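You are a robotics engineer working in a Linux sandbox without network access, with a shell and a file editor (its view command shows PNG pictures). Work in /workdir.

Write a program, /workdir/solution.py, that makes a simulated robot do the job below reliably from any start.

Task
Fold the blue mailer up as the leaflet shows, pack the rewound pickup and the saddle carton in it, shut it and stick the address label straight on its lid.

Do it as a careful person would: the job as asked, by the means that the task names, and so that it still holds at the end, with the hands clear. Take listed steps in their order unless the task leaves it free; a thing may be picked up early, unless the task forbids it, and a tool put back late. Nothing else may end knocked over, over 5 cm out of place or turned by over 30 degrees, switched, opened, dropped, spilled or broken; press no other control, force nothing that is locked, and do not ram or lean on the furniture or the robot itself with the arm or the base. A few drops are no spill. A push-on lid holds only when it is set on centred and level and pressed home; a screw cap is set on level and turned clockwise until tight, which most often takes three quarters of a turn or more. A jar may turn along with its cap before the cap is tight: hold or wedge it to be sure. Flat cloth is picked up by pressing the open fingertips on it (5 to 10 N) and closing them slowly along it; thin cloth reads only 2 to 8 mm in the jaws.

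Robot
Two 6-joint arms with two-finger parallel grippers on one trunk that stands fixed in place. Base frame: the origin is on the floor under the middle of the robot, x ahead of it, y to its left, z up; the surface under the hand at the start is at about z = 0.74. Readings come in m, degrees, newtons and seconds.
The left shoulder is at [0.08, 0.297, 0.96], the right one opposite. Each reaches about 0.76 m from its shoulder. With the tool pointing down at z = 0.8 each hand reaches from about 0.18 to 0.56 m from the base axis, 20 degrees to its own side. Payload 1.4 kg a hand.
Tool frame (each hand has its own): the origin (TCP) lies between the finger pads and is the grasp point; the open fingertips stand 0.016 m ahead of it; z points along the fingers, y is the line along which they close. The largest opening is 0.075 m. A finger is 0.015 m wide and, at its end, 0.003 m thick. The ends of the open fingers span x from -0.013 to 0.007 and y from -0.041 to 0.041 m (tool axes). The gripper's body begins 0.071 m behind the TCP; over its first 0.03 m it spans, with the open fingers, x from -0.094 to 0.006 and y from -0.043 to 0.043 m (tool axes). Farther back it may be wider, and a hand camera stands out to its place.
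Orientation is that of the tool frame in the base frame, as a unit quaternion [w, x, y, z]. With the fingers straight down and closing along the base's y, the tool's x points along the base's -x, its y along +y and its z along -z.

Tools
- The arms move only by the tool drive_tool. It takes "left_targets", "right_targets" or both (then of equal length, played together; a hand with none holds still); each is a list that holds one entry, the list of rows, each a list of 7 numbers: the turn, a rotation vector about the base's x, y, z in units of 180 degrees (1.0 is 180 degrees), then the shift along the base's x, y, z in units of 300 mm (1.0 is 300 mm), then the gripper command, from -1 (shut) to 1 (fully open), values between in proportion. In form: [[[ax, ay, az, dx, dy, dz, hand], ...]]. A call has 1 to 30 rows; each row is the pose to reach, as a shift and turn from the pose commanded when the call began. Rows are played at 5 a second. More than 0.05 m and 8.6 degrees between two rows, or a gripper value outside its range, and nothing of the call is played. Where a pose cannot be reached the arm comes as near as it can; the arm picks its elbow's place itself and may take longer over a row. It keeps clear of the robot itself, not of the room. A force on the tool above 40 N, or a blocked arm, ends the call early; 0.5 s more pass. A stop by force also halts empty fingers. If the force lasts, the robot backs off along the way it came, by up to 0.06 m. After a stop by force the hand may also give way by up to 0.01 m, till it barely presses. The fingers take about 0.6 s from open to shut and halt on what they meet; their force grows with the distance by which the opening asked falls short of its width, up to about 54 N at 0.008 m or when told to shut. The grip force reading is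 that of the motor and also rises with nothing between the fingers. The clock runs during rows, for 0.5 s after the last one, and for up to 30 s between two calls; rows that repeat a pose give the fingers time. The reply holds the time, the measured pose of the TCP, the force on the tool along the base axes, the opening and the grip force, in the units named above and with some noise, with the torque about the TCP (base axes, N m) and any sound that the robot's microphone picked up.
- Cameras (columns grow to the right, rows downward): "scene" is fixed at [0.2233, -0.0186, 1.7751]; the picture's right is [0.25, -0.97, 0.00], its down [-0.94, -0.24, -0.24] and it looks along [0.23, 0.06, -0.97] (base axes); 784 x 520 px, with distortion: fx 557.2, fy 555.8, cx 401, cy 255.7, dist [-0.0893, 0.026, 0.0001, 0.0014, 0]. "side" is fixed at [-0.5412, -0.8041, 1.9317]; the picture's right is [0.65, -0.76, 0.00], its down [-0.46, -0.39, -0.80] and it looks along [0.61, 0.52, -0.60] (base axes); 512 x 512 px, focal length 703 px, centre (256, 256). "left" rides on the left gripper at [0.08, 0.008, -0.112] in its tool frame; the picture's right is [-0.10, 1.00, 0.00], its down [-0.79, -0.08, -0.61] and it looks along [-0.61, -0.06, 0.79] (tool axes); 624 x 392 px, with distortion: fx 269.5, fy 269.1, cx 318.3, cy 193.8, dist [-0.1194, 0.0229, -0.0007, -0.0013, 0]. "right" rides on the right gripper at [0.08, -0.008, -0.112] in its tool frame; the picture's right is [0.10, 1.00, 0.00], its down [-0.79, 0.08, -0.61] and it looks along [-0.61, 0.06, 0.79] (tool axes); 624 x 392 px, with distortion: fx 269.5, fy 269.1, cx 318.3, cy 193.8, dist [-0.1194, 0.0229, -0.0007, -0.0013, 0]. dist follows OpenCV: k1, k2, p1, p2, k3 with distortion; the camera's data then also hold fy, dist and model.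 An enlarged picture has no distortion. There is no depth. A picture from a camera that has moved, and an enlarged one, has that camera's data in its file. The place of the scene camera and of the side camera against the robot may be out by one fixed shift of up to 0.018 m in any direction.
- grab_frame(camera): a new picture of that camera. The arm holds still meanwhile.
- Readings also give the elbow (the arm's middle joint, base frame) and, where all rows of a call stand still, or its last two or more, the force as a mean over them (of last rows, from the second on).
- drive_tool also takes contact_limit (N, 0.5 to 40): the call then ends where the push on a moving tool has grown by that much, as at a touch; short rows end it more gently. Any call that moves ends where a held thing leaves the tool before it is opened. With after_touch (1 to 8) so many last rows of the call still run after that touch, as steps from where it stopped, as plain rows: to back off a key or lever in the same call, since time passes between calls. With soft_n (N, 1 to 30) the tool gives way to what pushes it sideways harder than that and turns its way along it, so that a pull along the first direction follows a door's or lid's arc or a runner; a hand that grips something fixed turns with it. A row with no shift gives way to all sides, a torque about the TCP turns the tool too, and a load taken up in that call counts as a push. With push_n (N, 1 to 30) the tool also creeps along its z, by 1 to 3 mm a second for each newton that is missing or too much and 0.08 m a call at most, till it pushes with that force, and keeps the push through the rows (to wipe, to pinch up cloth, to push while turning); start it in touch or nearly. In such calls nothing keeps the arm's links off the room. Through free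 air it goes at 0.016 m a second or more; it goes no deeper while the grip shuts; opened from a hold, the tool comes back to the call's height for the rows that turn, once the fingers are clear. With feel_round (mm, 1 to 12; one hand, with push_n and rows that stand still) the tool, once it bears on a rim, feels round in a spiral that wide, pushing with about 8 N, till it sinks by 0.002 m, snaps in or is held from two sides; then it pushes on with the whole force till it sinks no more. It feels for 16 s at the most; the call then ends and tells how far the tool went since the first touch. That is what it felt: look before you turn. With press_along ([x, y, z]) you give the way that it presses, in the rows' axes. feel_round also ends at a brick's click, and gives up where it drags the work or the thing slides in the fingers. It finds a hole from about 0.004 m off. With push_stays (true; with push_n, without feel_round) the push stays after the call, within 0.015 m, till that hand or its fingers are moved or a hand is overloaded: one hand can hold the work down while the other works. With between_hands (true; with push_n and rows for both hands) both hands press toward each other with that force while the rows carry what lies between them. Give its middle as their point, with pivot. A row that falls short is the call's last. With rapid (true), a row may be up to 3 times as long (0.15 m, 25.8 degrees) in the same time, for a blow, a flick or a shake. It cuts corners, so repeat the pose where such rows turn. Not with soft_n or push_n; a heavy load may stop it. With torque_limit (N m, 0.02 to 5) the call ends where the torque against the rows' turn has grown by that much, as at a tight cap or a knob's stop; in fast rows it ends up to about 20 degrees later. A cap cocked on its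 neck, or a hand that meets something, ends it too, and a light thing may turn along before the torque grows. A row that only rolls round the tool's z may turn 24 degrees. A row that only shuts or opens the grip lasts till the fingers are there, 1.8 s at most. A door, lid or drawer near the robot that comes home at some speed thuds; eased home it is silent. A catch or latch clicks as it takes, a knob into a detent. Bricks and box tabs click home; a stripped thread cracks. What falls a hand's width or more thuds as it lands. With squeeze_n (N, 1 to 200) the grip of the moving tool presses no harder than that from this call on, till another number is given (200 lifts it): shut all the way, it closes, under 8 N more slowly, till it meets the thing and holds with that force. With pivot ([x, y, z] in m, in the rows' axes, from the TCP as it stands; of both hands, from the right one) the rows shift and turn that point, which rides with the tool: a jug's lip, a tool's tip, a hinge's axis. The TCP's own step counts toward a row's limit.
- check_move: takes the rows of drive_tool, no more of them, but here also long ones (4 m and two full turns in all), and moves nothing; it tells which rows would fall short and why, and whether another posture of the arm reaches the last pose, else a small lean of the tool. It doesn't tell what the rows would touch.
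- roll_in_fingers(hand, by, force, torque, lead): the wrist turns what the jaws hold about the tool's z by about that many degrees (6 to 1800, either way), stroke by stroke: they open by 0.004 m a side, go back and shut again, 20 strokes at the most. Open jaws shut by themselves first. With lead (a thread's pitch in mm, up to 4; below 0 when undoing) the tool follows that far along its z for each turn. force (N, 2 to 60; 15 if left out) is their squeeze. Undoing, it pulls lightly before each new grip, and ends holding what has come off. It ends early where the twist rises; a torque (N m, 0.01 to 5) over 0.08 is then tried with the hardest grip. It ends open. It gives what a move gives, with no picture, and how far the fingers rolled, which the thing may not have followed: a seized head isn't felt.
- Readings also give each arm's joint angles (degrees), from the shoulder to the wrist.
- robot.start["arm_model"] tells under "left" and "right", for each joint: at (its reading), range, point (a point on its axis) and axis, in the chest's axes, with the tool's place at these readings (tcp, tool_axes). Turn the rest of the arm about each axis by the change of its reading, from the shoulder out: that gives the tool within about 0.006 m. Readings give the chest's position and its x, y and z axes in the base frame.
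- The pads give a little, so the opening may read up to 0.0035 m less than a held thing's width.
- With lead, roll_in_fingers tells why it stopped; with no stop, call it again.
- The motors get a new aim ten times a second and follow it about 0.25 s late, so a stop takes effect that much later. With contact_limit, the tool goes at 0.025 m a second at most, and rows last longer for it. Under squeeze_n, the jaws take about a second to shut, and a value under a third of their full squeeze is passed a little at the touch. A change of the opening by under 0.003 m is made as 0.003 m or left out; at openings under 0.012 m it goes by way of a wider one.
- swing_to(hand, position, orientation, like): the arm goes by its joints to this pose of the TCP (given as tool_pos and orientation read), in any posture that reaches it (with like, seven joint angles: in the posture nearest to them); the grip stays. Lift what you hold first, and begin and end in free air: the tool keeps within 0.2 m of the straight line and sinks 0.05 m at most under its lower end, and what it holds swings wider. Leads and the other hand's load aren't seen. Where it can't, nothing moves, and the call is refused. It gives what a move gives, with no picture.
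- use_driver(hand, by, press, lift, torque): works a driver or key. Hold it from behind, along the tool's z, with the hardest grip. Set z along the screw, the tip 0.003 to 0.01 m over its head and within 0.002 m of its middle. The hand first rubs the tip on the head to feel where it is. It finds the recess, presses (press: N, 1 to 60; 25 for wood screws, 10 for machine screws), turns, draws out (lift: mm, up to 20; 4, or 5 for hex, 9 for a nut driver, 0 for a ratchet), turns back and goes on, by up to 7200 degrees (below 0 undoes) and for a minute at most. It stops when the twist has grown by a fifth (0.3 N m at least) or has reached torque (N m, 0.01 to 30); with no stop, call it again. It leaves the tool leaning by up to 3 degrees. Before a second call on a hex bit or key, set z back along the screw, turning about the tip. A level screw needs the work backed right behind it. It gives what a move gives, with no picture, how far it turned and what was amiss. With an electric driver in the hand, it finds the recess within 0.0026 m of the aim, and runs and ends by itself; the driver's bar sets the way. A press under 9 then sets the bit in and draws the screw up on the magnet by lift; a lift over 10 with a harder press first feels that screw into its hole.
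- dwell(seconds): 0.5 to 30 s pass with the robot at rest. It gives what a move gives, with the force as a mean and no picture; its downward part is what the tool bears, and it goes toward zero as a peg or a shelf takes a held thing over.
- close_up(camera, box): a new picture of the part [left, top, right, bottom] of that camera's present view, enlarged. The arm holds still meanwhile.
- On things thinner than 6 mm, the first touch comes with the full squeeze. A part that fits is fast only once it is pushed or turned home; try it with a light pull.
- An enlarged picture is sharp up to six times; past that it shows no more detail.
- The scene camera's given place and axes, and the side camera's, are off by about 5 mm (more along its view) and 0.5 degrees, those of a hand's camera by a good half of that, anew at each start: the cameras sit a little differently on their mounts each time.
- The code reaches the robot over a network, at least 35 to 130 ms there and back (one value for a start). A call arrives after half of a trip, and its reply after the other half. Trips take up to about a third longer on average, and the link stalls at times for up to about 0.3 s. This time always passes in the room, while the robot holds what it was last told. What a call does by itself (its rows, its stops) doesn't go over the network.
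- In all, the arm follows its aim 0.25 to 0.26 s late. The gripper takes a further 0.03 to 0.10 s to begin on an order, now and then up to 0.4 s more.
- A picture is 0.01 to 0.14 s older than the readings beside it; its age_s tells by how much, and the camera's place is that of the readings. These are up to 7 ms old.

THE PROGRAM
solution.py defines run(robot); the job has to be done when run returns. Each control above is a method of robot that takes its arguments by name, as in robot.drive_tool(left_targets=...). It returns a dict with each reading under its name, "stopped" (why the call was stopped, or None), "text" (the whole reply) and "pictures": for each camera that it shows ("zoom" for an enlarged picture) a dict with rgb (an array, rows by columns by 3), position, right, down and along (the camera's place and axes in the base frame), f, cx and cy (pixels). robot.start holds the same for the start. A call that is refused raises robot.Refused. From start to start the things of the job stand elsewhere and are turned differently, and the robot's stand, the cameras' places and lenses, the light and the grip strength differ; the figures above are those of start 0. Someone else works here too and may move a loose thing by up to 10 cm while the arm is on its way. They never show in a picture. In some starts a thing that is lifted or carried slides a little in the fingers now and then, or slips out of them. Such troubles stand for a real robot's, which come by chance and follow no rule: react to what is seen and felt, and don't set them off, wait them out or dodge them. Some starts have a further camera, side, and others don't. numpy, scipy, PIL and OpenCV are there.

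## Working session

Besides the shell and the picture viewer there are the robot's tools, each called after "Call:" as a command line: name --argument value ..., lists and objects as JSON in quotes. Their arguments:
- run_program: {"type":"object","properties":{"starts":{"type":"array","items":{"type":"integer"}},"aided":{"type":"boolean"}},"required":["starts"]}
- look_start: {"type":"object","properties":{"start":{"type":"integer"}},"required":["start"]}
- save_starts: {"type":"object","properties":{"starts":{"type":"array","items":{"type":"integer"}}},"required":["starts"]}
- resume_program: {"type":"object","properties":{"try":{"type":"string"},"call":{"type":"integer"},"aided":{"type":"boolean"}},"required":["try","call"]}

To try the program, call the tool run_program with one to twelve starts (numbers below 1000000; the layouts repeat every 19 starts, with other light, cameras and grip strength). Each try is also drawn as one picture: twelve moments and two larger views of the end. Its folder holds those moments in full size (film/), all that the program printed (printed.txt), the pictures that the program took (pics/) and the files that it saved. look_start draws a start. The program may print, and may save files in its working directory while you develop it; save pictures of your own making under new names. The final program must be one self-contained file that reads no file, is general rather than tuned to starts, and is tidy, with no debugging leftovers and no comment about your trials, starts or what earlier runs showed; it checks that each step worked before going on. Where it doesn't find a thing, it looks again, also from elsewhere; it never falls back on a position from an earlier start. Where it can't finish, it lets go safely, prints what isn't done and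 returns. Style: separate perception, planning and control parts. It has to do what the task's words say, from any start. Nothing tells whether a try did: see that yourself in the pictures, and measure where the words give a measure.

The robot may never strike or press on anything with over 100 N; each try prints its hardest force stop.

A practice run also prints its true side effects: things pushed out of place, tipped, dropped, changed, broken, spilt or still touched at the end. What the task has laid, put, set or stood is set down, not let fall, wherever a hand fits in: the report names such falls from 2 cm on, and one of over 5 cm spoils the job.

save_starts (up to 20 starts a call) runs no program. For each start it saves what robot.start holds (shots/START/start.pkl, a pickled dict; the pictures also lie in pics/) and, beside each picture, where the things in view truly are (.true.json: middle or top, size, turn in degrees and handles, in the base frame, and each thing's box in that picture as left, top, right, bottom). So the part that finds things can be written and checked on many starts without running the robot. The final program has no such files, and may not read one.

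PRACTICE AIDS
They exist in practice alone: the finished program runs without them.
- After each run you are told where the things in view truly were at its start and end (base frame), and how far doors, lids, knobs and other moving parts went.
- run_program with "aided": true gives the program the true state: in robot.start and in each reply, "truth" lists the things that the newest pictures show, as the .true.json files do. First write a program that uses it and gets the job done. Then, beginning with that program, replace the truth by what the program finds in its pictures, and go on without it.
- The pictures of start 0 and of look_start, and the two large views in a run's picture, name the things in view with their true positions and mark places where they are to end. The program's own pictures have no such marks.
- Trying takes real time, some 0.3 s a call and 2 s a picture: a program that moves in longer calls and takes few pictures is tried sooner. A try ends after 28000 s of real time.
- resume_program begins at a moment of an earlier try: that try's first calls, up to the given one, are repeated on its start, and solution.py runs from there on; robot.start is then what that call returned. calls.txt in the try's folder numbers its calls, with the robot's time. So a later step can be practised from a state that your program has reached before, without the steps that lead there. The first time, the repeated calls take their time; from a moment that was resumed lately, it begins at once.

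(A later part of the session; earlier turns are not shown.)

Call:
run_program --starts '[21,23,24,25,27,29,30,33,35,36,37]' --aided true

```text
start 21: the program ran to its end; ended at 1063 s after 374 calls; force stops 1, the hardest at 40 N; side effects: ret box right front ear is still touched; ret box right back ear is still touched; picture: runs/099_start21/film.png
truly, at the start (base frame, m): blue mailer middle [0.294, 0.069, 0.741], turned -58.0 degrees; rewound pickup middle [0.482, 0.354, 0.748], turned -13.0 degrees; blue mailer inside top [0.297, 0.071, 0.743], turned -58.0 degrees; saddle carton middle [0.517, 0.279, 0.748], turned 140.0 degrees; address label middle [0.398, -0.275, 0.815], turned -72.0 degrees; blue mailer left back ear middle [0.307, 0.197, 0.741], turned to 0.0 degrees (shut 90.0, open 0.0); blue mailer left lid wing middle [0.381, 0.232, 0.741], turned to 0.0 degrees (shut 90.0, open 0.0); blue mailer right front ear middle [0.281, -0.06, 0.741], turned to -0.0 degrees (shut 90.0, open 0.0); blue mailer left outer wall middle [0.235, 0.164, 0.741], turned to -0.0 degrees (shut 90.0, open 0.0); blue mailer left wall top middle [0.218, 0.192, 0.741], turned to -0.0 degrees (shut 90.0, open 0.0); blue mailer back wall middle [0.363, 0.111, 0.741], turned to -0.0 degrees (shut 90.0, open 0.0); blue mailer front wall middle [0.226, 0.026, 0.741], turned to 0.0 degrees (shut 90.0, open 0.0); blue mailer left inner wall middle [0.201, 0.219, 0.741], turned to -0.0 degrees (shut 90.0, open 0.0); blue mailer right outer wall middle [0.353, -0.027, 0.741], turned to -0.0 degrees (shut 90.0, open 0.0); blue mailer lid middle [0.43, 0.153, 0.741], turned to -0.0 degrees (shut 90.0, open 0.0); blue mailer right wall top middle [0.371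, -0.054, 0.741], turned to -0.0 degrees (shut 90.0, open 0.0)
truly, at the end (base frame, m): blue mailer middle [0.442, 0.085, 0.746], turned -84.0 degrees; rewound pickup middle [0.482, 0.354, 0.748], turned -13.0 degrees; blue mailer inside top [0.446, 0.085, 0.748], turned -84.0 degrees; saddle carton middle [0.58, 0.31, 0.748], turned 89.0 degrees; address label middle [0.398, -0.275, 0.815], turned -72.0 degrees; blue mailer left inner wall middle [0.432, 0.175, 0.81], turned to 67.1 degrees (shut 90.0, open 0.0); blue mailer right back ear middle [0.491, -0.005, 0.771], turned to 53.2 degrees (shut 90.0, open 0.0); blue mailer right front ear middle [0.42, -0.012, 0.768], turned to 55.0 degrees (shut 90.0, open 0.0); blue mailer right outer wall middle [0.454, -0.027, 0.741], turned to 3.3 degrees (shut 90.0, open 0.0); blue mailer left wall top middle [0.429, 0.203, 0.8], turned to 47.0 degrees (shut 90.0, open 0.0); blue mailer left front ear middle [0.405, 0.16, 0.778], turned to 89.4 degrees (shut 90.0, open 0.0); blue mailer left back ear middle [0.468, 0.168, 0.782], turned to 86.0 degrees (shut 90.0, open 0.0); blue mailer left outer wall middle [0.431, 0.186, 0.774], turned to 48.4 degrees (shut 90.0, open 0.0); blue mailer right wall top middle [0.458, -0.059, 0.742], turned to 0.7 degrees (shut 90.0, open 0.0); blue mailer left lid wing middle [0.504, 0.179, 0.858], turned to 0.1 degrees (shut 90.0, open 0.0); blue mailer right lid wing middle [0.524, -0.006, 0.847], turned to -0.0 degrees (shut 90.0, open 0.0)
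truly, parts that move: blue mailer left back ear turns from 90 (shut) to 0 (open) degrees: 0 at the start, -4.6 to 149.5 on the way, 86 at the end; blue mailer left lid wing turns from 90 (shut) to 0 (open) degrees: 0 at the start, 0 to 0.1 on the way, 0.1 at the end; blue mailer right front ear turns from 90 (shut) to 0 (open) degrees: -0 at the start, -7.1 to 138.1 on the way, 55 at the end; blue mailer left outer wall turns from 90 (shut) to 0 (open) degrees: -0 at the start, -0 to 99.6 on the way, 48.4 at the end; blue mailer left wall top turns from 90 (shut) to 0 (open) degrees: -0 at the start, -0 to 88.4 on the way, 47 at the end; blue mailer back wall turns from 90 (shut) to 0 (open) degrees: -0 at the start, -0 to 99.4 on the way, 85.4 at the end; blue mailer front wall turns from 90 (shut) to 0 (open) degrees: 0 at the start, 0 to 137.8 on the way, 91.1 at the end; blue mailer left inner wall turns from 90 (shut) to 0 (open) degrees: -0 at the start, -0 to 114.5 on the way, 67.1 at the end
get_ready:42 clear_table:50 raise_walls:156 fold_ears:218 FAILED roll_sides [374] Trouble('could not latch the left wall') 1166s

start 23: the program ran to its end; ended at 1034 s after 350 calls; force stops 0; side effects: ret box right front ear is still touched; ret box right back ear is still touched; picture: runs/099_start23/film.png
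truly, at the start (base frame, m): blue mailer middle [0.249, -0.065, 0.741], turned -64.0 degrees; rewound pickup middle [0.239, 0.236, 0.748], turned -141.0 degrees; blue mailer inside top [0.253, -0.063, 0.743], turned -64.0 degrees; saddle carton middle [0.41, 0.232, 0.748], turned 154.0 degrees; address label middle [0.377, -0.342, 0.815], turned -82.0 degrees; blue mailer right wall top middle [0.313, -0.195, 0.741], turned to -0.0 degrees (shut 90.0, open 0.0); blue mailer right inner wall middle [0.327, -0.223, 0.741], turned to -0.0 degrees (shut 90.0, open 0.0); blue mailer right outer wall middle [0.299, -0.166, 0.741], turned to -0.0 degrees (shut 90.0, open 0.0); blue mailer right back ear middle [0.365, -0.122, 0.741], turned to 0.0 degrees (shut 90.0, open 0.0); label feeder middle [0.42, -0.335, 0.777], turned -82.0 degrees; blue mailer right front ear middle [0.223, -0.192, 0.741], turned to -0.0 degrees (shut 90.0, open 0.0); blue mailer right lid wing middle [0.434, -0.078, 0.741], turned to 0.0 degrees (shut 90.0, open 0.0); blue mailer back wall middle [0.321, -0.029, 0.741], turned to -0.0 degrees (shut 90.0, open 0.0); blue mailer left back ear middle [0.275, 0.062, 0.741], turned to 0.0 degrees (shut 90.0, open 0.0); blue mailer left wall top middle [0.185, 0.065, 0.741], turned to -0.0 degrees (shut 90.0, open 0.0); blue mailer left outer wall middle [0.199, 0.036, 0.741], turned to -0.0 degrees (shut 90.0, open 0.0)
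truly, at the end (base frame, m): blue mailer middle [0.456, 0.007, 0.742], turned -79.0 degrees; rewound pickup middle [0.239, 0.236, 0.748], turned -141.0 degrees; blue mailer inside top [0.46, 0.008, 0.744], turned -79.0 degrees; saddle carton middle [0.51, 0.283, 0.748], turned -179.0 degrees; address label middle [0.377, -0.342, 0.815], turned -82.0 degrees; blue mailer left wall top middle [0.438, 0.1, 0.803], turned to 40.8 degrees (shut 90.0, open 0.0); blue mailer left inner wall middle [0.443, 0.071, 0.799], turned to 76.8 degrees (shut 90.0, open 0.0); blue mailer right back ear middle [0.512, -0.079, 0.771], turned to 48.2 degrees (shut 90.0, open 0.0); blue mailer right front ear middle [0.444, -0.081, 0.768], turned to 79.1 degrees (shut 90.0, open 0.0); blue mailer right outer wall middle [0.478, -0.103, 0.742], turned to 0.9 degrees (shut 90.0, open 0.0); blue mailer left outer wall middle [0.439, 0.095, 0.772], turned to 76.6 degrees (shut 90.0, open 0.0); blue mailer left front ear middle [0.413, 0.08, 0.77], turned to 89.5 degrees (shut 90.0, open 0.0); blue mailer left back ear middle [0.473, 0.093, 0.774], turned to 86.5 degrees (shut 90.0, open 0.0); blue mailer left lid wing middle [0.505, 0.11, 0.851], turned to 0.0 degrees (shut 90.0, open 0.0); blue mailer right lid wing middle [0.54, -0.073, 0.848], turned to 0.0 degrees (shut 90.0, open 0.0); blue mailer right wall top middle [0.484, -0.135, 0.742], turned to 0.4 degrees (shut 90.0, open 0.0)
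truly, parts that move: blue mailer right wall top turns from 90 (shut) to 0 (open) degrees: -0 at the start, -0 to 0.9 on the way, 0.4 at the end; blue mailer right inner wall turns from 90 (shut) to 0 (open) degrees: -0 at the start, -0 to -0 on the way, 0 at the end; blue mailer right outer wall turns from 90 (shut) to 0 (open) degrees: -0 at the start, -0.1 to 2.8 on the way, 0.9 at the end; blue mailer right back ear turns from 90 (shut) to 0 (open) degrees: 0 at the start, -0.4 to 122.6 on the way, 48.2 at the end; blue mailer right front ear turns from 90 (shut) to 0 (open) degrees: -0 at the start, -6.8 to 153.3 on the way, 79.1 at the end; blue mailer right lid wing turns from 90 (shut) to 0 (open) degrees: 0 at the start, 0 to 0 on the way, 0 at the end; blue mailer back wall turns from 90 (shut) to 0 (open) degrees: -0 at the start, -0.5 to 97.3 on the way, 79.6 at the end; blue mailer left back ear turns from 90 (shut) to 0 (open) degrees: 0 at the start, -5.4 to 144.8 on the way, 86.5 at the end
get_ready:42 clear_table:50 raise_walls:138 fold_ears:179 FAILED roll_sides [350] Trouble('could not latch the left wall') 1644s

start 24: the program ran to its end; ended at 1143 s after 461 calls; force stops 0; side effects: none; picture: runs/099_start24/film.png
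truly, at the start (base frame, m): blue mailer middle [0.334, 0.133, 0.741], turned -96.0 degrees; rewound pickup middle [0.461, 0.262, 0.748], turned -91.0 degrees; blue mailer inside top [0.338, 0.133, 0.743], turned -96.0 degrees; saddle carton middle [0.584, 0.284, 0.748], turned -14.0 degrees; address label middle [0.502, -0.212, 0.815], turned -93.0 degrees; blue mailer right inner wall middle [0.315, -0.042, 0.741], turned to -0.0 degrees (shut 90.0, open 0.0); blue mailer right wall top middle [0.318, -0.011, 0.741], turned to -0.0 degrees (shut 90.0, open 0.0); blue mailer right outer wall middle [0.322, 0.021, 0.741], turned to -0.0 degrees (shut 90.0, open 0.0); blue mailer right front ear middle [0.244, 0.04, 0.741], turned to -0.0 degrees (shut 90.0, open 0.0); blue mailer right back ear middle [0.401, 0.023, 0.741], turned to 0.0 degrees (shut 90.0, open 0.0); blue mailer front wall middle [0.254, 0.142, 0.741], turned to 0.0 degrees (shut 90.0, open 0.0); blue mailer back wall middle [0.414, 0.124, 0.741], turned to -0.0 degrees (shut 90.0, open 0.0); blue mailer right lid wing middle [0.482, 0.023, 0.741], turned to 0.0 degrees (shut 90.0, open 0.0); blue mailer left inner wall middle [0.352, 0.308, 0.741], turned to -0.0 degrees (shut 90.0, open 0.0); blue mailer lid middle [0.492, 0.116, 0.741], turned to -0.0 degrees (shut 90.0, open 0.0); blue mailer left front ear middle [0.266, 0.243, 0.741], turned to -0.0 degrees (shut 90.0, open 0.0)
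truly, at the end (base frame, m): blue mailer middle [0.397, -0.029, 0.741], turned -87.0 degrees; rewound pickup middle [0.382, -0.044, 0.752], turned -85.0 degrees; blue mailer inside top [0.401, -0.029, 0.743], turned -87.0 degrees; saddle carton middle [0.415, -0.047, 0.751], turned -85.0 degrees; address label middle [0.402, -0.052, 0.799], turned -87.0 degrees; machine head middle [0.359, -0.441, 0.763], turned -86.0 degrees; machine head middle [0.359, -0.495, 0.763], turned -96.0 degrees; machine head middle [0.359, -0.545, 0.763], turned -87.0 degrees; machine head middle [0.359, -0.599, 0.763], turned -93.0 degrees; ukulele neck middle [0.26, -0.652, 0.767], turned -90.0 degrees; bush nut middle [0.345, -0.675, 0.752], turned -90.0 degrees; bush washer middle [0.383, -0.675, 0.757], turned -90.0 degrees; neck stand middle [0.26, -0.668, 0.748], turned -90.0 degrees; blue mailer right wall top middle [0.402, -0.109, 0.799], turned to 93.1 degrees (shut 90.0, open 0.0); label feeder middle [0.545, -0.214, 0.777], turned -93.0 degrees; blue mailer right front ear middle [0.372, -0.111, 0.769], turned to 89.4 degrees (shut 90.0, open 0.0)
truly, parts that move: blue mailer right inner wall turns from 90 (shut) to 0 (open) degrees: -0 at the start, -0 to 110.5 on the way, 86.1 at the end; blue mailer right wall top turns from 90 (shut) to 0 (open) degrees: -0 at the start, -0 to 97.3 on the way, 93.1 at the end; blue mailer right outer wall turns from 90 (shut) to 0 (open) degrees: -0 at the start, -0.6 to 90.5 on the way, 89.5 at the end; blue mailer right front ear turns from 90 (shut) to 0 (open) degrees: -0 at the start, -16.1 to 158.2 on the way, 89.4 at the end; blue mailer right back ear turns from 90 (shut) to 0 (open) degrees: 0 at the start, -4.3 to 144.8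 on the way, 89.5 at the end; blue mailer front wall turns from 90 (shut) to 0 (open) degrees: 0 at the start, 0 to 142.1 on the way, 89.3 at the end; blue mailer back wall turns from 90 (shut) to 0 (open) degrees: -0 at the start, -0 to 98.4 on the way, 91.2 at the end; blue mailer right lid wing turns from 90 (shut) to 0 (open) degrees: 0 at the start, 0 to 141.2 on the way, 88.9 at the end
[288] pack the pickup: the pickup was not where it had been.
get_ready:40 clear_table:48 raise_walls:118 fold_ears:155 roll_sides:268 pack:299 fold_flaps:398 shut_lid:428 label:457 finish:461 OK 1231s

start 25: the program ran to its end; ended at 843 s after 304 calls; force stops 0; side effects: ret box is still touched; picture: runs/099_start25/film.png
truly, at the start (base frame, m): blue mailer middle [0.386, -0.112, 0.741], turned -69.0 degrees; rewound pickup middle [0.363, 0.195, 0.748], turned -5.0 degrees; blue mailer inside top [0.39, -0.11, 0.743], turned -69.0 degrees; saddle carton middle [0.483, 0.137, 0.748], turned -30.0 degrees; address label middle [0.448, -0.36, 0.815], turned -127.0 degrees; blue mailer left inner wall middle [0.323, 0.053, 0.741], turned to -0.0 degrees (shut 90.0, open 0.0); blue mailer left wall top middle [0.334, 0.023, 0.741], turned to -0.0 degrees (shut 90.0, open 0.0); blue mailer left outer wall middle [0.346, -0.007, 0.741], turned to -0.0 degrees (shut 90.0, open 0.0); blue mailer left back ear middle [0.423, 0.012, 0.741], turned to 0.0 degrees (shut 90.0, open 0.0); blue mailer left front ear middle [0.276, -0.045, 0.741], turned to -0.0 degrees (shut 90.0, open 0.0); blue mailer front wall middle [0.311, -0.141, 0.741], turned to 0.0 degrees (shut 90.0, open 0.0); blue mailer right front ear middle [0.349, -0.236, 0.741], turned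 to -0.0 degrees (shut 90.0, open 0.0); blue mailer left lid wing middle [0.502, 0.032, 0.741], turned to 0.0 degrees (shut 90.0, open 0.0); blue mailer right outer wall middle [0.426, -0.217, 0.741], turned to -0.0 degrees (shut 90.0, open 0.0); blue mailer back wall middle [0.462, -0.083, 0.741], turned to -0.0 degrees (shut 90.0, open 0.0); blue mailer right wall top middle [0.438, -0.247, 0.741], turned to -0.0 degrees (shut 90.0, open 0.0)
truly, at the end (base frame, m): blue mailer middle [0.399, 0.063, 0.741], turned -80.0 degrees; rewound pickup middle [0.497, 0.231, 0.748], turned -89.0 degrees; blue mailer inside top [0.403, 0.064, 0.743], turned -80.0 degrees; saddle carton middle [0.579, 0.231, 0.748], turned 0.0 degrees; address label middle [0.448, -0.36, 0.815], turned -127.0 degrees; blue mailer left inner wall middle [0.386, 0.138, 0.773], turned to 99.5 degrees (shut 90.0, open 0.0); blue mailer left outer wall middle [0.385, 0.145, 0.771], turned to 89.6 degrees (shut 90.0, open 0.0); blue mailer left back ear middle [0.415, 0.147, 0.769], turned to 89.4 degrees (shut 90.0, open 0.0); blue mailer left front ear middle [0.357, 0.137, 0.769], turned to 89.5 degrees (shut 90.0, open 0.0); blue mailer right inner wall middle [0.428, -0.099, 0.765], turned to 53.1 degrees (shut 90.0, open 0.0); blue mailer left wall top middle [0.386, 0.142, 0.8], turned to 79.7 degrees (shut 90.0, open 0.0); blue mailer back wall middle [0.451, 0.072, 0.771], turned to 88.9 degrees (shut 90.0, open 0.0); blue mailer right wall top middle [0.424, -0.08, 0.742], turned to 2.7 degrees (shut 90.0, open 0.0); blue mailer right outer wall middle [0.419, -0.048, 0.742], turned to -0.0 degrees (shut 90.0, open 0.0); blue mailer front wall middle [0.349, 0.054, 0.77], turned to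 90.1 degrees (shut 90.0, open 0.0); blue mailer right front ear middle [0.385, -0.023, 0.769], turned to 84.1 degrees (shut 90.0, open 0.0)
truly, parts that move: blue mailer left inner wall turns from 90 (shut) to 0 (open) degrees: -0 at the start, -0 to 111.5 on the way, 99.5 at the end; blue mailer left wall top turns from 90 (shut) to 0 (open) degrees: -0 at the start, -0 to 87 on the way, 79.7 at the end; blue mailer left outer wall turns from 90 (shut) to 0 (open) degrees: -0 at the start, -0 to 99.9 on the way, 89.6 at the end; blue mailer left back ear turns from 90 (shut) to 0 (open) degrees: 0 at the start, -4.8 to 147.9 on the way, 89.4 at the end; blue mailer left front ear turns from 90 (shut) to 0 (open) degrees: -0 at the start, -12.7 to 153 on the way, 89.5 at the end; blue mailer front wall turns from 90 (shut) to 0 (open) degrees: 0 at the start, 0 to 140.9 on the way, 90.1 at the end; blue mailer right front ear turns from 90 (shut) to 0 (open) degrees: -0 at the start, -12.7 to 156 on the way, 84.1 at the end; blue mailer left lid wing turns from 90 (shut) to 0 (open) degrees: 0 at the start, 0 to 0.1 on the way, 0 at the end
[55] set the pickup aside: the pickup was not where it had been.
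get_ready:40 clear_table:65 raise_walls:134 fold_ears:192 FAILED roll_sides [304] Trouble('could not fold the right outer') 1024s

start 27: the program ran to its end; ended at 969 s after 324 calls; force stops 0; side effects: ret box is still touched; picture: runs/099_start27/film.png
truly, at the start (base frame, m): blue mailer middle [0.258, -0.055, 0.741], turned -79.0 degrees; rewound pickup middle [0.235, 0.252, 0.748], turned 64.0 degrees; blue mailer inside top [0.262, -0.054, 0.743], turned -79.0 degrees; saddle carton middle [0.401, 0.166, 0.748], turned -123.0 degrees; address label middle [0.43, -0.236, 0.815], turned -83.0 degrees; blue mailer right outer wall middle [0.28, -0.165, 0.741], turned to -0.0 degrees (shut 90.0, open 0.0); blue mailer right back ear middle [0.355, -0.14, 0.741], turned to 0.0 degrees (shut 90.0, open 0.0); blue mailer left back ear middle [0.317, 0.061, 0.741], turned to 0.0 degrees (shut 90.0, open 0.0); blue mailer right wall top middle [0.286, -0.197, 0.741], turned to -0.0 degrees (shut 90.0, open 0.0); blue mailer left wall top middle [0.231, 0.088, 0.741], turned to -0.0 degrees (shut 90.0, open 0.0); blue mailer left inner wall middle [0.225, 0.119, 0.741], turned to -0.0 degrees (shut 90.0, open 0.0); blue mailer left outer wall middle [0.237, 0.056, 0.741], turned to -0.0 degrees (shut 90.0, open 0.0); blue mailer right inner wall middle [0.292, -0.228, 0.741], turned to -0.0 degrees (shut 90.0, open 0.0); blue mailer back wall middle [0.338, -0.039, 0.741], turned to -0.0 degrees (shut 90.0, open 0.0); blue mailer left lid wing middle [0.398, 0.067, 0.741], turned to 0.0 degrees (shut 90.0, open 0.0); blue mailer right front ear middle [0.2, -0.17, 0.741], turned to -0.0 degrees (shut 90.0, open 0.0)
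truly, at the end (base frame, m): blue mailer middle [0.393, 0.155, 0.741], turned -110.0 degrees; rewound pickup middle [0.437, 0.298, 0.748], turned 1.0 degrees; blue mailer inside top [0.397, 0.153, 0.743], turned -110.0 degrees; saddle carton middle [0.534, 0.266, 0.748], turned -91.0 degrees; address label middle [0.43, -0.236, 0.815], turned -83.0 degrees; blue mailer right inner wall middle [0.337, 0.0, 0.765], turned to 50.1 degrees (shut 90.0, open 0.0); blue mailer back wall middle [0.442, 0.137, 0.771], turned to 88.7 degrees (shut 90.0, open 0.0); blue mailer left inner wall middle [0.419, 0.227, 0.773], turned to 99.8 degrees (shut 90.0, open 0.0); blue mailer front wall middle [0.344, 0.173, 0.77], turned to 88.9 degrees (shut 90.0, open 0.0); blue mailer left outer wall middle [0.422, 0.233, 0.771], turned to 89.6 degrees (shut 90.0, open 0.0); blue mailer left back ear middle [0.448, 0.22, 0.77], turned to 89.4 degrees (shut 90.0, open 0.0); blue mailer left front ear middle [0.393, 0.24, 0.769], turned to 89.4 degrees (shut 90.0, open 0.0); blue mailer right wall top middle [0.344, 0.019, 0.742], turned to 5.1 degrees (shut 90.0, open 0.0); blue mailer left wall top middle [0.42, 0.23, 0.8], turned to 79.4 degrees (shut 90.0, open 0.0); blue mailer right outer wall middle [0.355, 0.049, 0.742], turned to 0.0 degrees (shut 90.0, open 0.0); blue mailer right front ear middle [0.337, 0.089, 0.77], turned to 86.4 degrees (shut 90.0, open 0.0)
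truly, parts that move: blue mailer right outer wall turns from 90 (shut) to 0 (open) degrees: -0 at the start, -0.9 to 4.7 on the way, 0 at the end; blue mailer right back ear turns from 90 (shut) to 0 (open) degrees: 0 at the start, -2.9 to 133.3 on the way, 70.4 at the end; blue mailer left back ear turns from 90 (shut) to 0 (open) degrees: 0 at the start, -5.5 to 133.7 on the way, 89.4 at the end; blue mailer right wall top turns from 90 (shut) to 0 (open) degrees: -0 at the start, -0 to 19.2 on the way, 5.1 at the end; blue mailer left wall top turns from 90 (shut) to 0 (open) degrees: -0 at the start, -0.1 to 92.1 on the way, 79.4 at the end; blue mailer left inner wall turns from 90 (shut) to 0 (open) degrees: -0 at the start, -0 to 112 on the way, 99.8 at the end; blue mailer left outer wall turns from 90 (shut) to 0 (open) degrees: -0 at the start, -0 to 103.4 on the way, 89.6 at the end; blue mailer right inner wall turns from 90 (shut) to 0 (open) degrees: -0 at the start, -0 to 50.1 on the way, 50.1 at the end
get_ready:42 clear_table:58 raise_walls:126 fold_ears:178 FAILED roll_sides [324] Trouble('could not fold the right outer') 1217s

start 29: the program ran to its end; ended at 1130 s after 387 calls; force stops 0; side effects: none; picture: runs/099_start29/film.png
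truly, at the start (base frame, m): blue mailer middle [0.341, -0.142, 0.741], turned -83.0 degrees; rewound pickup middle [0.349, 0.169, 0.748], turned 118.0 degrees; blue mailer inside top [0.345, -0.142, 0.743], turned -83.0 degrees; saddle carton middle [0.472, 0.221, 0.748], turned 7.0 degrees; address label middle [0.416, -0.404, 0.815], turned -108.0 degrees; blue mailer front wall middle [0.262, -0.152, 0.741], turned to 0.0 degrees (shut 90.0, open 0.0); blue mailer right front ear middle [0.275, -0.253, 0.741], turned to -0.0 degrees (shut 90.0, open 0.0); blue mailer right outer wall middle [0.355, -0.254, 0.741], turned to -0.0 degrees (shut 90.0, open 0.0); blue mailer right wall top middle [0.358, -0.286, 0.741], turned to -0.0 degrees (shut 90.0, open 0.0); blue mailer left front ear middle [0.251, -0.05, 0.741], turned to -0.0 degrees (shut 90.0, open 0.0); blue mailer right inner wall middle [0.362, -0.317, 0.741], turned to -0.0 degrees (shut 90.0, open 0.0); blue mailer back wall middle [0.421, -0.133, 0.741], turned to -0.0 degrees (shut 90.0, open 0.0); blue mailer right back ear middle [0.432, -0.234, 0.741], turned to 0.0 degrees (shut 90.0, open 0.0); blue mailer left outer wall middle [0.328, -0.03, 0.741], turned to -0.0 degrees (shut 90.0, open 0.0); blue mailer left wall top middle [0.324, 0.002, 0.741], turned to -0.0 degrees (shut 90.0, open 0.0); blue mailer left back ear middle [0.408, -0.031, 0.741], turned to 0.0 degrees (shut 90.0, open 0.0)
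truly, at the end (base frame, m): blue mailer middle [0.387, 0.036, 0.741], turned -69.0 degrees; rewound pickup middle [0.377, 0.029, 0.751], turned 114.0 degrees; blue mailer inside top [0.391, 0.037, 0.743], turned -69.0 degrees; saddle carton middle [0.413, 0.045, 0.751], turned -69.0 degrees; address label middle [0.416, -0.404, 0.815], turned -108.0 degrees; label feeder middle [0.457, -0.417, 0.777], turned -108.0 degrees; machine head middle [0.359, -0.541, 0.763], turned -86.0 degrees; machine head middle [0.359, -0.595, 0.763], turned -96.0 degrees; machine head middle [0.359, -0.645, 0.763], turned -87.0 degrees; blue mailer left lid wing middle [0.396, 0.139, 0.85], turned to 12.1 degrees (shut 90.0, open 0.0); machine head middle [0.359, -0.699, 0.763], turned -93.0 degrees; blue mailer left wall top middle [0.358, 0.111, 0.8], turned to 79.2 degrees (shut 90.0, open 0.0); blue mailer left outer wall middle [0.357, 0.114, 0.771], turned to 89.6 degrees (shut 90.0, open 0.0); blue mailer left back ear middle [0.385, 0.121, 0.769], turned to 89.5 degrees (shut 90.0, open 0.0); blue mailer left inner wall middle [0.359, 0.107, 0.773], turned to 99.9 degrees (shut 90.0, open 0.0); blue mailer tuck flap middle [0.413, 0.046, 0.913], turned to 55.6 degrees (shut 90.0, open 0.0)
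truly, parts that move: blue mailer front wall turns from 90 (shut) to 0 (open) degrees: 0 at the start, 0 to 140.7 on the way, 89.5 at the end; blue mailer right front ear turns from 90 (shut) to 0 (open) degrees: -0 at the start, -12.4 to 155.4 on the way, 89.5 at the end; blue mailer right outer wall turns from 90 (shut) to 0 (open) degrees: -0 at the start, -0.1 to 90.4 on the way, 89.6 at the end; blue mailer right wall top turns from 90 (shut) to 0 (open) degrees: -0 at the start, -0 to 98.5 on the way, 79.7 at the end; blue mailer left front ear turns from 90 (shut) to 0 (open) degrees: -0 at the start, -12.4 to 157.5 on the way, 89.5 at the end; blue mailer right inner wall turns from 90 (shut) to 0 (open) degrees: -0 at the start, -0 to 110.8 on the way, 99.5 at the end; blue mailer back wall turns from 90 (shut) to 0 (open) degrees: -0 at the start, -0 to 98.5 on the way, 90.9 at the end; blue mailer right back ear turns from 90 (shut) to 0 (open) degrees: 0 at the start, -2.6 to 150 on the way, 89.5 at the end
[286] pack the pickup: the pickup was not where it had been.
[374] fold the left wing: no place for the mailer where the card can be reached.
[381] fold the left wing: no place for the mailer where the card can be reached.
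[383] fold the left wing: no place for the mailer where the card can be reached.
[385] fold the left wing: no place for the mailer where the card can be reached.
get_ready:40 clear_table:48 raise_walls:116 fold_ears:160 roll_sides:258 pack:303 FAILED fold_flaps [387] Trouble('could not fold the left wing') 1626s

start 30: the program ran to its end; ended at 1241 s after 447 calls; force stops 0; side effects: ret box front is still touched; picture: runs/099_start30/film.png
truly, at the start (base frame, m): blue mailer middle [0.271, -0.125, 0.741], turned -92.0 degrees; rewound pickup middle [0.471, 0.079, 0.748], turned -150.0 degrees; blue mailer inside top [0.275, -0.125, 0.743], turned -92.0 degrees; saddle carton middle [0.316, 0.155, 0.748], turned 56.0 degrees; address label middle [0.349, -0.418, 0.815], turned -95.0 degrees; blue mailer left wall top middle [0.275, 0.02, 0.741], turned to -0.0 degrees (shut 90.0, open 0.0); blue mailer left inner wall middle [0.276, 0.051, 0.741], turned to -0.0 degrees (shut 90.0, open 0.0); blue mailer left outer wall middle [0.274, -0.012, 0.741], turned to -0.0 degrees (shut 90.0, open 0.0); blue mailer right outer wall middle [0.267, -0.237, 0.741], turned to -0.0 degrees (shut 90.0, open 0.0); blue mailer right back ear middle [0.346, -0.23, 0.741], turned to 0.0 degrees (shut 90.0, open 0.0); blue mailer right wall top middle [0.266, -0.27, 0.741], turned to -0.0 degrees (shut 90.0, open 0.0); blue mailer right inner wall middle [0.265, -0.301, 0.741], turned to -0.0 degrees (shut 90.0, open 0.0); blue mailer left front ear middle [0.195, -0.02, 0.741], turned to -0.0 degrees (shut 90.0, open 0.0); blue mailer left back ear middle [0.353, -0.025, 0.741], turned to 0.0 degrees (shut 90.0, open 0.0); blue mailer right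 front ear middle [0.188, -0.225, 0.741], turned to -0.0 degrees (shut 90.0, open 0.0); blue mailer right lid wing middle [0.427, -0.223, 0.741], turned to 0.0 degrees (shut 90.0, open 0.0)
truly, at the end (base frame, m): blue mailer middle [0.442, 0.007, 0.742], turned -76.0 degrees; rewound pickup middle [0.576, 0.206, 0.748], turned -178.0 degrees; saddle carton middle [0.556, 0.13, 0.748], turned 2.0 degrees; address label middle [0.349, -0.418, 0.815], turned -95.0 degrees; blue mailer right inner wall middle [0.464, -0.084, 0.804], turned to 73.2 degrees (shut 90.0, open 0.0); blue mailer left front ear middle [0.395, 0.078, 0.769], turned to 89.5 degrees (shut 90.0, open 0.0); blue mailer front wall middle [0.392, -0.006, 0.77], turned to 89.7 degrees (shut 90.0, open 0.0); blue mailer left wall top middle [0.423, 0.085, 0.8], turned to 80.1 degrees (shut 90.0, open 0.0); blue mailer right wall top middle [0.47, -0.109, 0.791], turned to 34.7 degrees (shut 90.0, open 0.0); blue mailer left inner wall middle [0.424, 0.081, 0.773], turned to 99.1 degrees (shut 90.0, open 0.0); blue mailer right front ear middle [0.433, -0.078, 0.769], turned to 88.8 degrees (shut 90.0, open 0.0); blue mailer right lid wing middle [0.514, -0.071, 0.85], turned to 0.2 degrees (shut 90.0, open 0.0); blue mailer left outer wall middle [0.422, 0.088, 0.771], turned to 89.6 degrees (shut 90.0, open 0.0); blue mailer right outer wall middle [0.466, -0.092, 0.765], turned to 52.0 degrees (shut 90.0, open 0.0); blue mailer right back ear middle [0.49, -0.065, 0.77], turned to 86.2 degrees (shut 90.0, open 0.0); blue mailer left back ear middle [0.451, 0.091, 0.77], turned to 89.4 degrees (shut 90.0, open 0.0)
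truly, parts that move: blue mailer left wall top turns from 90 (shut) to 0 (open) degrees: -0 at the start, -0 to 90.8 on the way, 80.1 at the end; blue mailer left inner wall turns from 90 (shut) to 0 (open) degrees: -0 at the start, -0 to 111.8 on the way, 99.1 at the end; blue mailer left outer wall turns from 90 (shut) to 0 (open) degrees: -0 at the start, -0.1 to 97.5 on the way, 89.6 at the end; blue mailer right outer wall turns from 90 (shut) to 0 (open) degrees: -0 at the start, -0.1 to 90.6 on the way, 52 at the end; blue mailer right back ear turns from 90 (shut) to 0 (open) degrees: 0 at the start, -2.2 to 147.8 on the way, 86.2 at the end; blue mailer right wall top turns from 90 (shut) to 0 (open) degrees: -0 at the start, -0 to 61.1 on the way, 34.7 at the end; blue mailer right inner wall turns from 90 (shut) to 0 (open) degrees: -0 at the start, -0.1 to 138.8 on the way, 73.2 at the end; blue mailer left front ear turns from 90 (shut) to 0 (open) degrees: -0 at the start, -14.9 to 157.4 on the way, 89.5 at the end
get_ready:40 clear_table:56 raise_walls:125 fold_ears:170 FAILED roll_sides [447] Trouble('could not latch the right wall') 1663s

start 33: the program ran to its end; ended at 1245 s after 485 calls; force stops 0; side effects: none; picture: runs/099_start33/film.png
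truly, at the start (base frame, m): blue mailer middle [0.235, -0.054, 0.741], turned -108.0 degrees; rewound pickup middle [0.215, 0.17, 0.748], turned -7.0 degrees; blue mailer inside top [0.239, -0.055, 0.743], turned -108.0 degrees; saddle carton middle [0.446, 0.203, 0.748], turned 12.0 degrees; address label middle [0.396, -0.363, 0.815], turned -69.0 degrees; blue mailer right lid wing middle [0.358, -0.192, 0.741], turned to 0.0 degrees (shut 90.0, open 0.0); blue mailer left wall top middle [0.28, 0.084, 0.741], turned to -0.0 degrees (shut 90.0, open 0.0); blue mailer left inner wall middle [0.29, 0.114, 0.741], turned to -0.0 degrees (shut 90.0, open 0.0); blue mailer left back ear middle [0.342, 0.019, 0.741], turned to 0.0 degrees (shut 90.0, open 0.0); blue mailer left outer wall middle [0.27, 0.053, 0.741], turned to -0.0 degrees (shut 90.0, open 0.0); blue mailer right back ear middle [0.278, -0.176, 0.741], turned to 0.0 degrees (shut 90.0, open 0.0); blue mailer lid middle [0.386, -0.103, 0.741], turned to -0.0 degrees (shut 90.0, open 0.0); blue mailer back wall middle [0.312, -0.079, 0.741], turned to -0.0 degrees (shut 90.0, open 0.0); blue mailer tuck flap middle [0.458, -0.127, 0.741], turned to -0.0 degrees (shut 90.0, open 0.0); blue mailer left lid wing middle [0.416, -0.015, 0.741], turned to 0.0 degrees (shut 90.0, open 0.0); blue mailer left front ear middle [0.192, 0.068, 0.741], turned to -0.0 degrees (shut 90.0, open 0.0)
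truly, at the end (base frame, m): blue mailer middle [0.4, 0.071, 0.741], turned -80.0 degrees; rewound pickup middle [0.388, 0.061, 0.751], turned -79.0 degrees; blue mailer inside top [0.404, 0.072, 0.743], turned -80.0 degrees; saddle carton middle [0.428, 0.072, 0.751], turned -80.0 degrees; address label middle [0.404, 0.051, 0.799], turned -80.0 degrees; machine head middle [0.309, -0.541, 0.763], turned -86.0 degrees; label feeder middle [0.436, -0.348, 0.777], turned -69.0 degrees; machine head middle [0.309, -0.595, 0.763], turned -96.0 degrees; machine head middle [0.309, -0.645, 0.763], turned -87.0 degrees; blue mailer left wall top middle [0.387, 0.15, 0.8], turned to 78.2 degrees (shut 90.0, open 0.0); blue mailer left outer wall middle [0.386, 0.153, 0.771], turned to 89.6 degrees (shut 90.0, open 0.0); blue mailer left front ear middle [0.358, 0.145, 0.769], turned to 89.5 degrees (shut 90.0, open 0.0); machine head middle [0.309, -0.699, 0.763], turned -93.0 degrees; blue mailer left inner wall middle [0.387, 0.146, 0.773], turned to 100.9 degrees (shut 90.0, open 0.0); blue mailer left lid wing middle [0.389, 0.142, 0.776], turned to 89.0 degrees (shut 90.0, open 0.0); blue mailer left back ear middle [0.415, 0.155, 0.769], turned to 89.5 degrees (shut 90.0, open 0.0)
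truly, parts that move: blue mailer right lid wing turns from 90 (shut) to 0 (open) degrees: 0 at the start, 0 to 151.8 on the way, 89.1 at the end; blue mailer left wall top turns from 90 (shut) to 0 (open) degrees: -0 at the start, -0 to 84.4 on the way, 78.2 at the end; blue mailer left inner wall turns from 90 (shut) to 0 (open) degrees: -0 at the start, -0 to 111.2 on the way, 100.9 at the end; blue mailer left back ear turns from 90 (shut) to 0 (open) degrees: 0 at the start, -4.8 to 128.4 on the way, 89.5 at the end; blue mailer left outer wall turns from 90 (shut) to 0 (open) degrees: -0 at the start, -0 to 98 on the way, 89.6 at the end; blue mailer right back ear turns from 90 (shut) to 0 (open) degrees: 0 at the start, -2.7 to 147.2 on the way, 89.5 at the end; blue mailer lid turns from 90 (shut) to 0 (open) degrees: -0 at the start, -4.7 to 91.5 on the way, 91.5 at the end; blue mailer back wall turns from 90 (shut) to 0 (open) degrees: -0 at the start, -0 to 98.1 on the way, 91.2 at the end
[319] pack the pickup: the pickup was not where it had been.
[328] pack the pickup: the pickup was not where it had been.
get_ready:40 clear_table:57 raise_walls:127 fold_ears:185 roll_sides:292 pack:339 fold_flaps:434 shut_lid:455 label:482 finish:485 OK 1766s

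start 35: the program ran to its end; ended at 1077 s after 392 calls; force stops 0; side effects: ret box front is still touched; picture: runs/099_start35/film.png
truly, at the start (base frame, m): blue mailer middle [0.361, -0.071, 0.741], turned -62.0 degrees; rewound pickup middle [0.431, 0.227, 0.748], turned -179.0 degrees; blue mailer inside top [0.364, -0.069, 0.743], turned -62.0 degrees; saddle carton middle [0.319, 0.273, 0.748], turned -17.0 degrees; address label middle [0.531, -0.311, 0.815], turned -76.0 degrees; blue mailer front wall middle [0.29, -0.109, 0.741], turned to 0.0 degrees (shut 90.0, open 0.0); blue mailer right front ear middle [0.339, -0.199, 0.741], turned to -0.0 degrees (shut 90.0, open 0.0); blue mailer left inner wall middle [0.277, 0.084, 0.741], turned to -0.0 degrees (shut 90.0, open 0.0); blue mailer left back ear middle [0.382, 0.056, 0.741], turned to 0.0 degrees (shut 90.0, open 0.0); blue mailer left wall top middle [0.292, 0.056, 0.741], turned to -0.0 degrees (shut 90.0, open 0.0); blue mailer left lid wing middle [0.457, 0.086, 0.741], turned to 0.0 degrees (shut 90.0, open 0.0); blue mailer right outer wall middle [0.414, -0.171, 0.741], turned to -0.0 degrees (shut 90.0, open 0.0); blue mailer left front ear middle [0.242, -0.018, 0.741], turned to -0.0 degrees (shut 90.0, open 0.0); blue mailer left outer wall middle [0.307, 0.028, 0.741], turned to -0.0 degrees (shut 90.0, open 0.0); blue mailer right wall top middle [0.429, -0.199, 0.741], turned to -0.0 degrees (shut 90.0, open 0.0); blue mailer back wall middle [0.432, -0.033, 0.741], turned to -0.0 degrees (shut 90.0, open 0.0)
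truly, at the end (base frame, m): blue mailer middle [0.421, -0.019, 0.742], turned -89.0 degrees; rewound pickup middle [0.493, 0.295, 0.748], turned 180.0 degrees; blue mailer inside top [0.425, -0.019, 0.744], turned -89.0 degrees; saddle carton middle [0.589, 0.25, 0.748], turned -1.0 degrees; address label middle [0.531, -0.311, 0.815], turned -76.0 degrees; blue mailer right inner wall middle [0.422, -0.112, 0.805], turned to 70.9 degrees (shut 90.0, open 0.0); blue mailer front wall middle [0.368, -0.02, 0.77], turned to 89.1 degrees (shut 90.0, open 0.0); blue mailer left front ear middle [0.389, 0.06, 0.77], turned to 89.5 degrees (shut 90.0, open 0.0); blue mailer right wall top middle [0.423, -0.138, 0.792], turned to 34.9 degrees (shut 90.0, open 0.0); blue mailer left wall top middle [0.418, 0.061, 0.801], turned to 79.0 degrees (shut 90.0, open 0.0); blue mailer left inner wall middle [0.418, 0.057, 0.773], turned to 100.2 degrees (shut 90.0, open 0.0); blue mailer right lid wing middle [0.473, -0.111, 0.851], turned to 0.0 degrees (shut 90.0, open 0.0); blue mailer right front ear middle [0.393, -0.101, 0.77], turned to 85.7 degrees (shut 90.0, open 0.0); blue mailer left outer wall middle [0.418, 0.065, 0.771], turned to 89.6 degrees (shut 90.0, open 0.0); blue mailer right outer wall middle [0.423, -0.12, 0.765], turned to 52.0 degrees (shut 90.0, open 0.0); blue mailer right back ear middle [0.451, -0.1, 0.77], turned to 86.1 degrees (shut 90.0, open 0.0)
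truly, parts that move: blue mailer front wall turns from 90 (shut) to 0 (open) degrees: 0 at the start, 0 to 140.1 on the way, 89.1 at the end; blue mailer right front ear turns from 90 (shut) to 0 (open) degrees: -0 at the start, -11 to 147.4 on the way, 85.7 at the end; blue mailer left inner wall turns from 90 (shut) to 0 (open) degrees: -0 at the start, -0 to 111.1 on the way, 100.2 at the end; blue mailer left back ear turns from 90 (shut) to 0 (open) degrees: 0 at the start, -3.5 to 145.1 on the way, 89.5 at the end; blue mailer left wall top turns from 90 (shut) to 0 (open) degrees: -0 at the start, -0 to 92 on the way, 79 at the end; blue mailer left lid wing turns from 90 (shut) to 0 (open) degrees: 0 at the start, 0 to 0.1 on the way, 0 at the end; blue mailer right outer wall turns from 90 (shut) to 0 (open) degrees: -0 at the start, -1 to 90.5 on the way, 52 at the end; blue mailer left front ear turns from 90 (shut) to 0 (open) degrees: -0 at the start, -11 to 156.9 on the way, 89.5 at the end
get_ready:40 clear_table:56 raise_walls:120 fold_ears:169 FAILED roll_sides [392] Trouble('could not latch the right wall') 1247s

start 36: the program ran to its end; ended at 1156 s after 411 calls; force stops 0; side effects: ret box front is still touched; picture: runs/099_start36/film.png
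truly, at the start (base frame, m): blue mailer middle [0.303, -0.025, 0.741], turned -128.0 degrees; rewound pickup middle [0.489, 0.219, 0.748], turned 11.0 degrees; blue mailer inside top [0.306, -0.028, 0.743], turned -128.0 degrees; saddle carton middle [0.533, 0.124, 0.748], turned -135.0 degrees; address label middle [0.324, -0.438, 0.815], turned -97.0 degrees; blue mailer right back ear middle [0.302, -0.155, 0.741], turned to 0.0 degrees (shut 90.0, open 0.0); blue mailer right outer wall middle [0.233, -0.114, 0.741], turned to -0.0 degrees (shut 90.0, open 0.0); blue mailer back wall middle [0.366, -0.075, 0.741], turned to -0.0 degrees (shut 90.0, open 0.0); blue mailer right lid wing middle [0.371, -0.197, 0.741], turned to 0.0 degrees (shut 90.0, open 0.0); blue mailer right wall top middle [0.213, -0.139, 0.741], turned to -0.0 degrees (shut 90.0, open 0.0); blue mailer right inner wall middle [0.194, -0.164, 0.741], turned to -0.0 degrees (shut 90.0, open 0.0); blue mailer lid middle [0.428, -0.124, 0.741], turned to -0.0 degrees (shut 90.0, open 0.0); blue mailer right front ear middle [0.177, -0.057, 0.741], turned to -0.0 degrees (shut 90.0, open 0.0); blue mailer front wall middle [0.239, 0.024, 0.741], turned to 0.0 degrees (shut 90.0, open 0.0); blue mailer left back ear middle [0.428, 0.006, 0.741], turned to 0.0 degrees (shut 90.0, open 0.0); blue mailer tuck flap middle [0.487, -0.17, 0.741], turned to -0.0 degrees (shut 90.0, open 0.0)
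truly, at the end (base frame, m): blue mailer middle [0.424, -0.002, 0.742], turned -87.0 degrees; rewound pickup middle [0.489, 0.219, 0.748], turned 11.0 degrees; blue mailer inside top [0.428, -0.002, 0.744], turned -87.0 degrees; saddle carton middle [0.558, 0.165, 0.748], turned -135.0 degrees; address label middle [0.324, -0.438, 0.815], turned -97.0 degrees; blue mailer right inner wall middle [0.427, -0.095, 0.805], turned to 71.5 degrees (shut 90.0, open 0.0); blue mailer front wall middle [0.372, -0.004, 0.77], turned to 89.3 degrees (shut 90.0, open 0.0); blue mailer left front ear middle [0.391, 0.077, 0.77], turned to 89.4 degrees (shut 90.0, open 0.0); blue mailer right wall top middle [0.429, -0.121, 0.791], turned to 34.8 degrees (shut 90.0, open 0.0); blue mailer left wall top middle [0.42, 0.078, 0.801], turned to 79.5 degrees (shut 90.0, open 0.0); blue mailer left inner wall middle [0.42, 0.075, 0.773], turned to 99.7 degrees (shut 90.0, open 0.0); blue mailer right front ear middle [0.398, -0.083, 0.77], turned to 88.7 degrees (shut 90.0, open 0.0); blue mailer right lid wing middle [0.479, -0.092, 0.851], turned to 0.0 degrees (shut 90.0, open 0.0); blue mailer left outer wall middle [0.42, 0.082, 0.771], turned to 89.6 degrees (shut 90.0, open 0.0); blue mailer right outer wall middle [0.428, -0.103, 0.765], turned to 52.0 degrees (shut 90.0, open 0.0); blue mailer right back ear middle [0.456, -0.082, 0.77], turned to 86.2 degrees (shut 90.0, open 0.0)
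truly, parts that move: blue mailer right back ear turns from 90 (shut) to 0 (open) degrees: 0 at the start, -3.7 to 148.4 on the way, 86.2 at the end; blue mailer right outer wall turns from 90 (shut) to 0 (open) degrees: -0 at the start, -0.1 to 90.5 on the way, 52 at the end; blue mailer back wall turns from 90 (shut) to 0 (open) degrees: -0 at the start, -0.2 to 98.8 on the way, 89.6 at the end; blue mailer right lid wing turns from 90 (shut) to 0 (open) degrees: 0 at the start, 0 to 0 on the way, 0 at the end; blue mailer right wall top turns from 90 (shut) to 0 (open) degrees: -0 at the start, -0 to 61.1 on the way, 34.8 at the end; blue mailer right inner wall turns from 90 (shut) to 0 (open) degrees: -0 at the start, -0 to 135.2 on the way, 71.5 at the end; blue mailer lid turns from 90 (shut) to 0 (open) degrees: -0 at the start, -3.5 to 0.5 on the way, -0.3 at the end; blue mailer right front ear turns from 90 (shut) to 0 (open) degrees: -0 at the start, -7.6 to 155.6 on the way, 88.7 at the end
[98] fold the front: no free way for the right arm.
get_ready:40 clear_table:48 raise_walls:125 fold_ears:178 FAILED roll_sides [411] Trouble('could not latch the right wall') 1339s

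start 37: the program ran to its end; ended at 1198 s after 432 calls; force stops 1, the hardest at 40 N; side effects: none; picture: runs/099_start37/film.png
truly, at the start (base frame, m): blue mailer middle [0.257, -0.076, 0.741], turned -87.0 degrees; rewound pickup middle [0.213, 0.219, 0.748], turned -90.0 degrees; blue mailer inside top [0.261, -0.076, 0.743], turned -87.0 degrees; saddle carton middle [0.5, 0.197, 0.748], turned 83.0 degrees; address label middle [0.42, -0.252, 0.815], turned -108.0 degrees; blue mailer right back ear middle [0.341, -0.174, 0.741], turned to 0.0 degrees (shut 90.0, open 0.0); blue mailer left inner wall middle [0.247, 0.1, 0.741], turned to -0.0 degrees (shut 90.0, open 0.0); blue mailer left wall top middle [0.249, 0.069, 0.741], turned to -0.0 degrees (shut 90.0, open 0.0); blue mailer left back ear middle [0.33, 0.031, 0.741], turned to 0.0 degrees (shut 90.0, open 0.0); blue mailer right outer wall middle [0.263, -0.188, 0.741], turned to -0.0 degrees (shut 90.0, open 0.0); blue mailer right wall top middle [0.264, -0.22, 0.741], turned to -0.0 degrees (shut 90.0, open 0.0); label feeder middle [0.461, -0.265, 0.777], turned -108.0 degrees; blue mailer right lid wing middle [0.421, -0.16, 0.741], turned to 0.0 degrees (shut 90.0, open 0.0); blue mailer left outer wall middle [0.251, 0.037, 0.741], turned to -0.0 degrees (shut 90.0, open 0.0); blue mailer right inner wall middle [0.266, -0.252, 0.741], turned to -0.0 degrees (shut 90.0, open 0.0); blue mailer back wall middle [0.337, -0.072, 0.741], turned to -0.0 degrees (shut 90.0, open 0.0)
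truly, at the end (base frame, m): blue mailer middle [0.391, 0.163, 0.741], turned -79.0 degrees; rewound pickup middle [0.494, 0.299, 0.748], turned 3.0 degrees; blue mailer inside top [0.395, 0.164, 0.743], turned -79.0 degrees; saddle carton middle [0.55, 0.224, 0.748], turned 1.0 degrees; address label middle [0.42, -0.252, 0.815], turned -108.0 degrees; blue mailer left lid wing middle [0.427, 0.265, 0.85], turned to 0.0 degrees (shut 90.0, open 0.0); machine head middle [0.309, -0.491, 0.763], turned -86.0 degrees; machine head middle [0.309, -0.545, 0.763], turned -96.0 degrees; blue mailer left wall top middle [0.376, 0.242, 0.8], turned to 79.1 degrees (shut 90.0, open 0.0); blue mailer tuck flap middle [0.447, 0.174, 0.925], turned to 0.0 degrees (shut 90.0, open 0.0); machine head middle [0.309, -0.595, 0.763], turned -87.0 degrees; blue mailer left front ear middle [0.348, 0.236, 0.769], turned to 89.5 degrees (shut 90.0, open 0.0); blue mailer left outer wall middle [0.376, 0.245, 0.771], turned to 89.6 degrees (shut 90.0, open 0.0); blue mailer left inner wall middle [0.377, 0.238, 0.773], turned to 100.0 degrees (shut 90.0, open 0.0); blue mailer left back ear middle [0.406, 0.248, 0.77], turned to 89.4 degrees (shut 90.0, open 0.0); label feeder middle [0.461, -0.265, 0.777], turned -108.0 degrees
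truly, parts that move: blue mailer right back ear turns from 90 (shut) to 0 (open) degrees: 0 at the start, -2.4 to 142.6 on the way, 84.6 at the end; blue mailer left inner wall turns from 90 (shut) to 0 (open) degrees: -0 at the start, -0 to 112.1 on the way, 100 at the end; blue mailer left wall top turns from 90 (shut) to 0 (open) degrees: -0 at the start, -0 to 81.9 on the way, 79.1 at the end; blue mailer left back ear turns from 90 (shut) to 0 (open) degrees: 0 at the start, -5.4 to 132.8 on the way, 89.4 at the end; blue mailer right outer wall turns from 90 (shut) to 0 (open) degrees: -0 at the start, -1 to 90.8 on the way, 49.4 at the end; blue mailer right wall top turns from 90 (shut) to 0 (open) degrees: -0 at the start, -7.8 to 23.4 on the way, 10.5 at the end; blue mailer right lid wing turns from 90 (shut) to 0 (open) degrees: 0 at the start, 0 to 149.1 on the way, 89.2 at the end; blue mailer left outer wall turns from 90 (shut) to 0 (open) degrees: -0 at the start, -0 to 100.9 on the way, 89.6 at the end
[196] fold the left outer: the fingers missed the card.
[340] latch the right wall: the mailer has moved.
[425] latch the right wall: no place for the mailer where the card can be reached.
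get_ready:40 clear_table:56 raise_walls:124 fold_ears:175 FAILED roll_sides [432] Trouble('could not latch the right wall') 1377s
```

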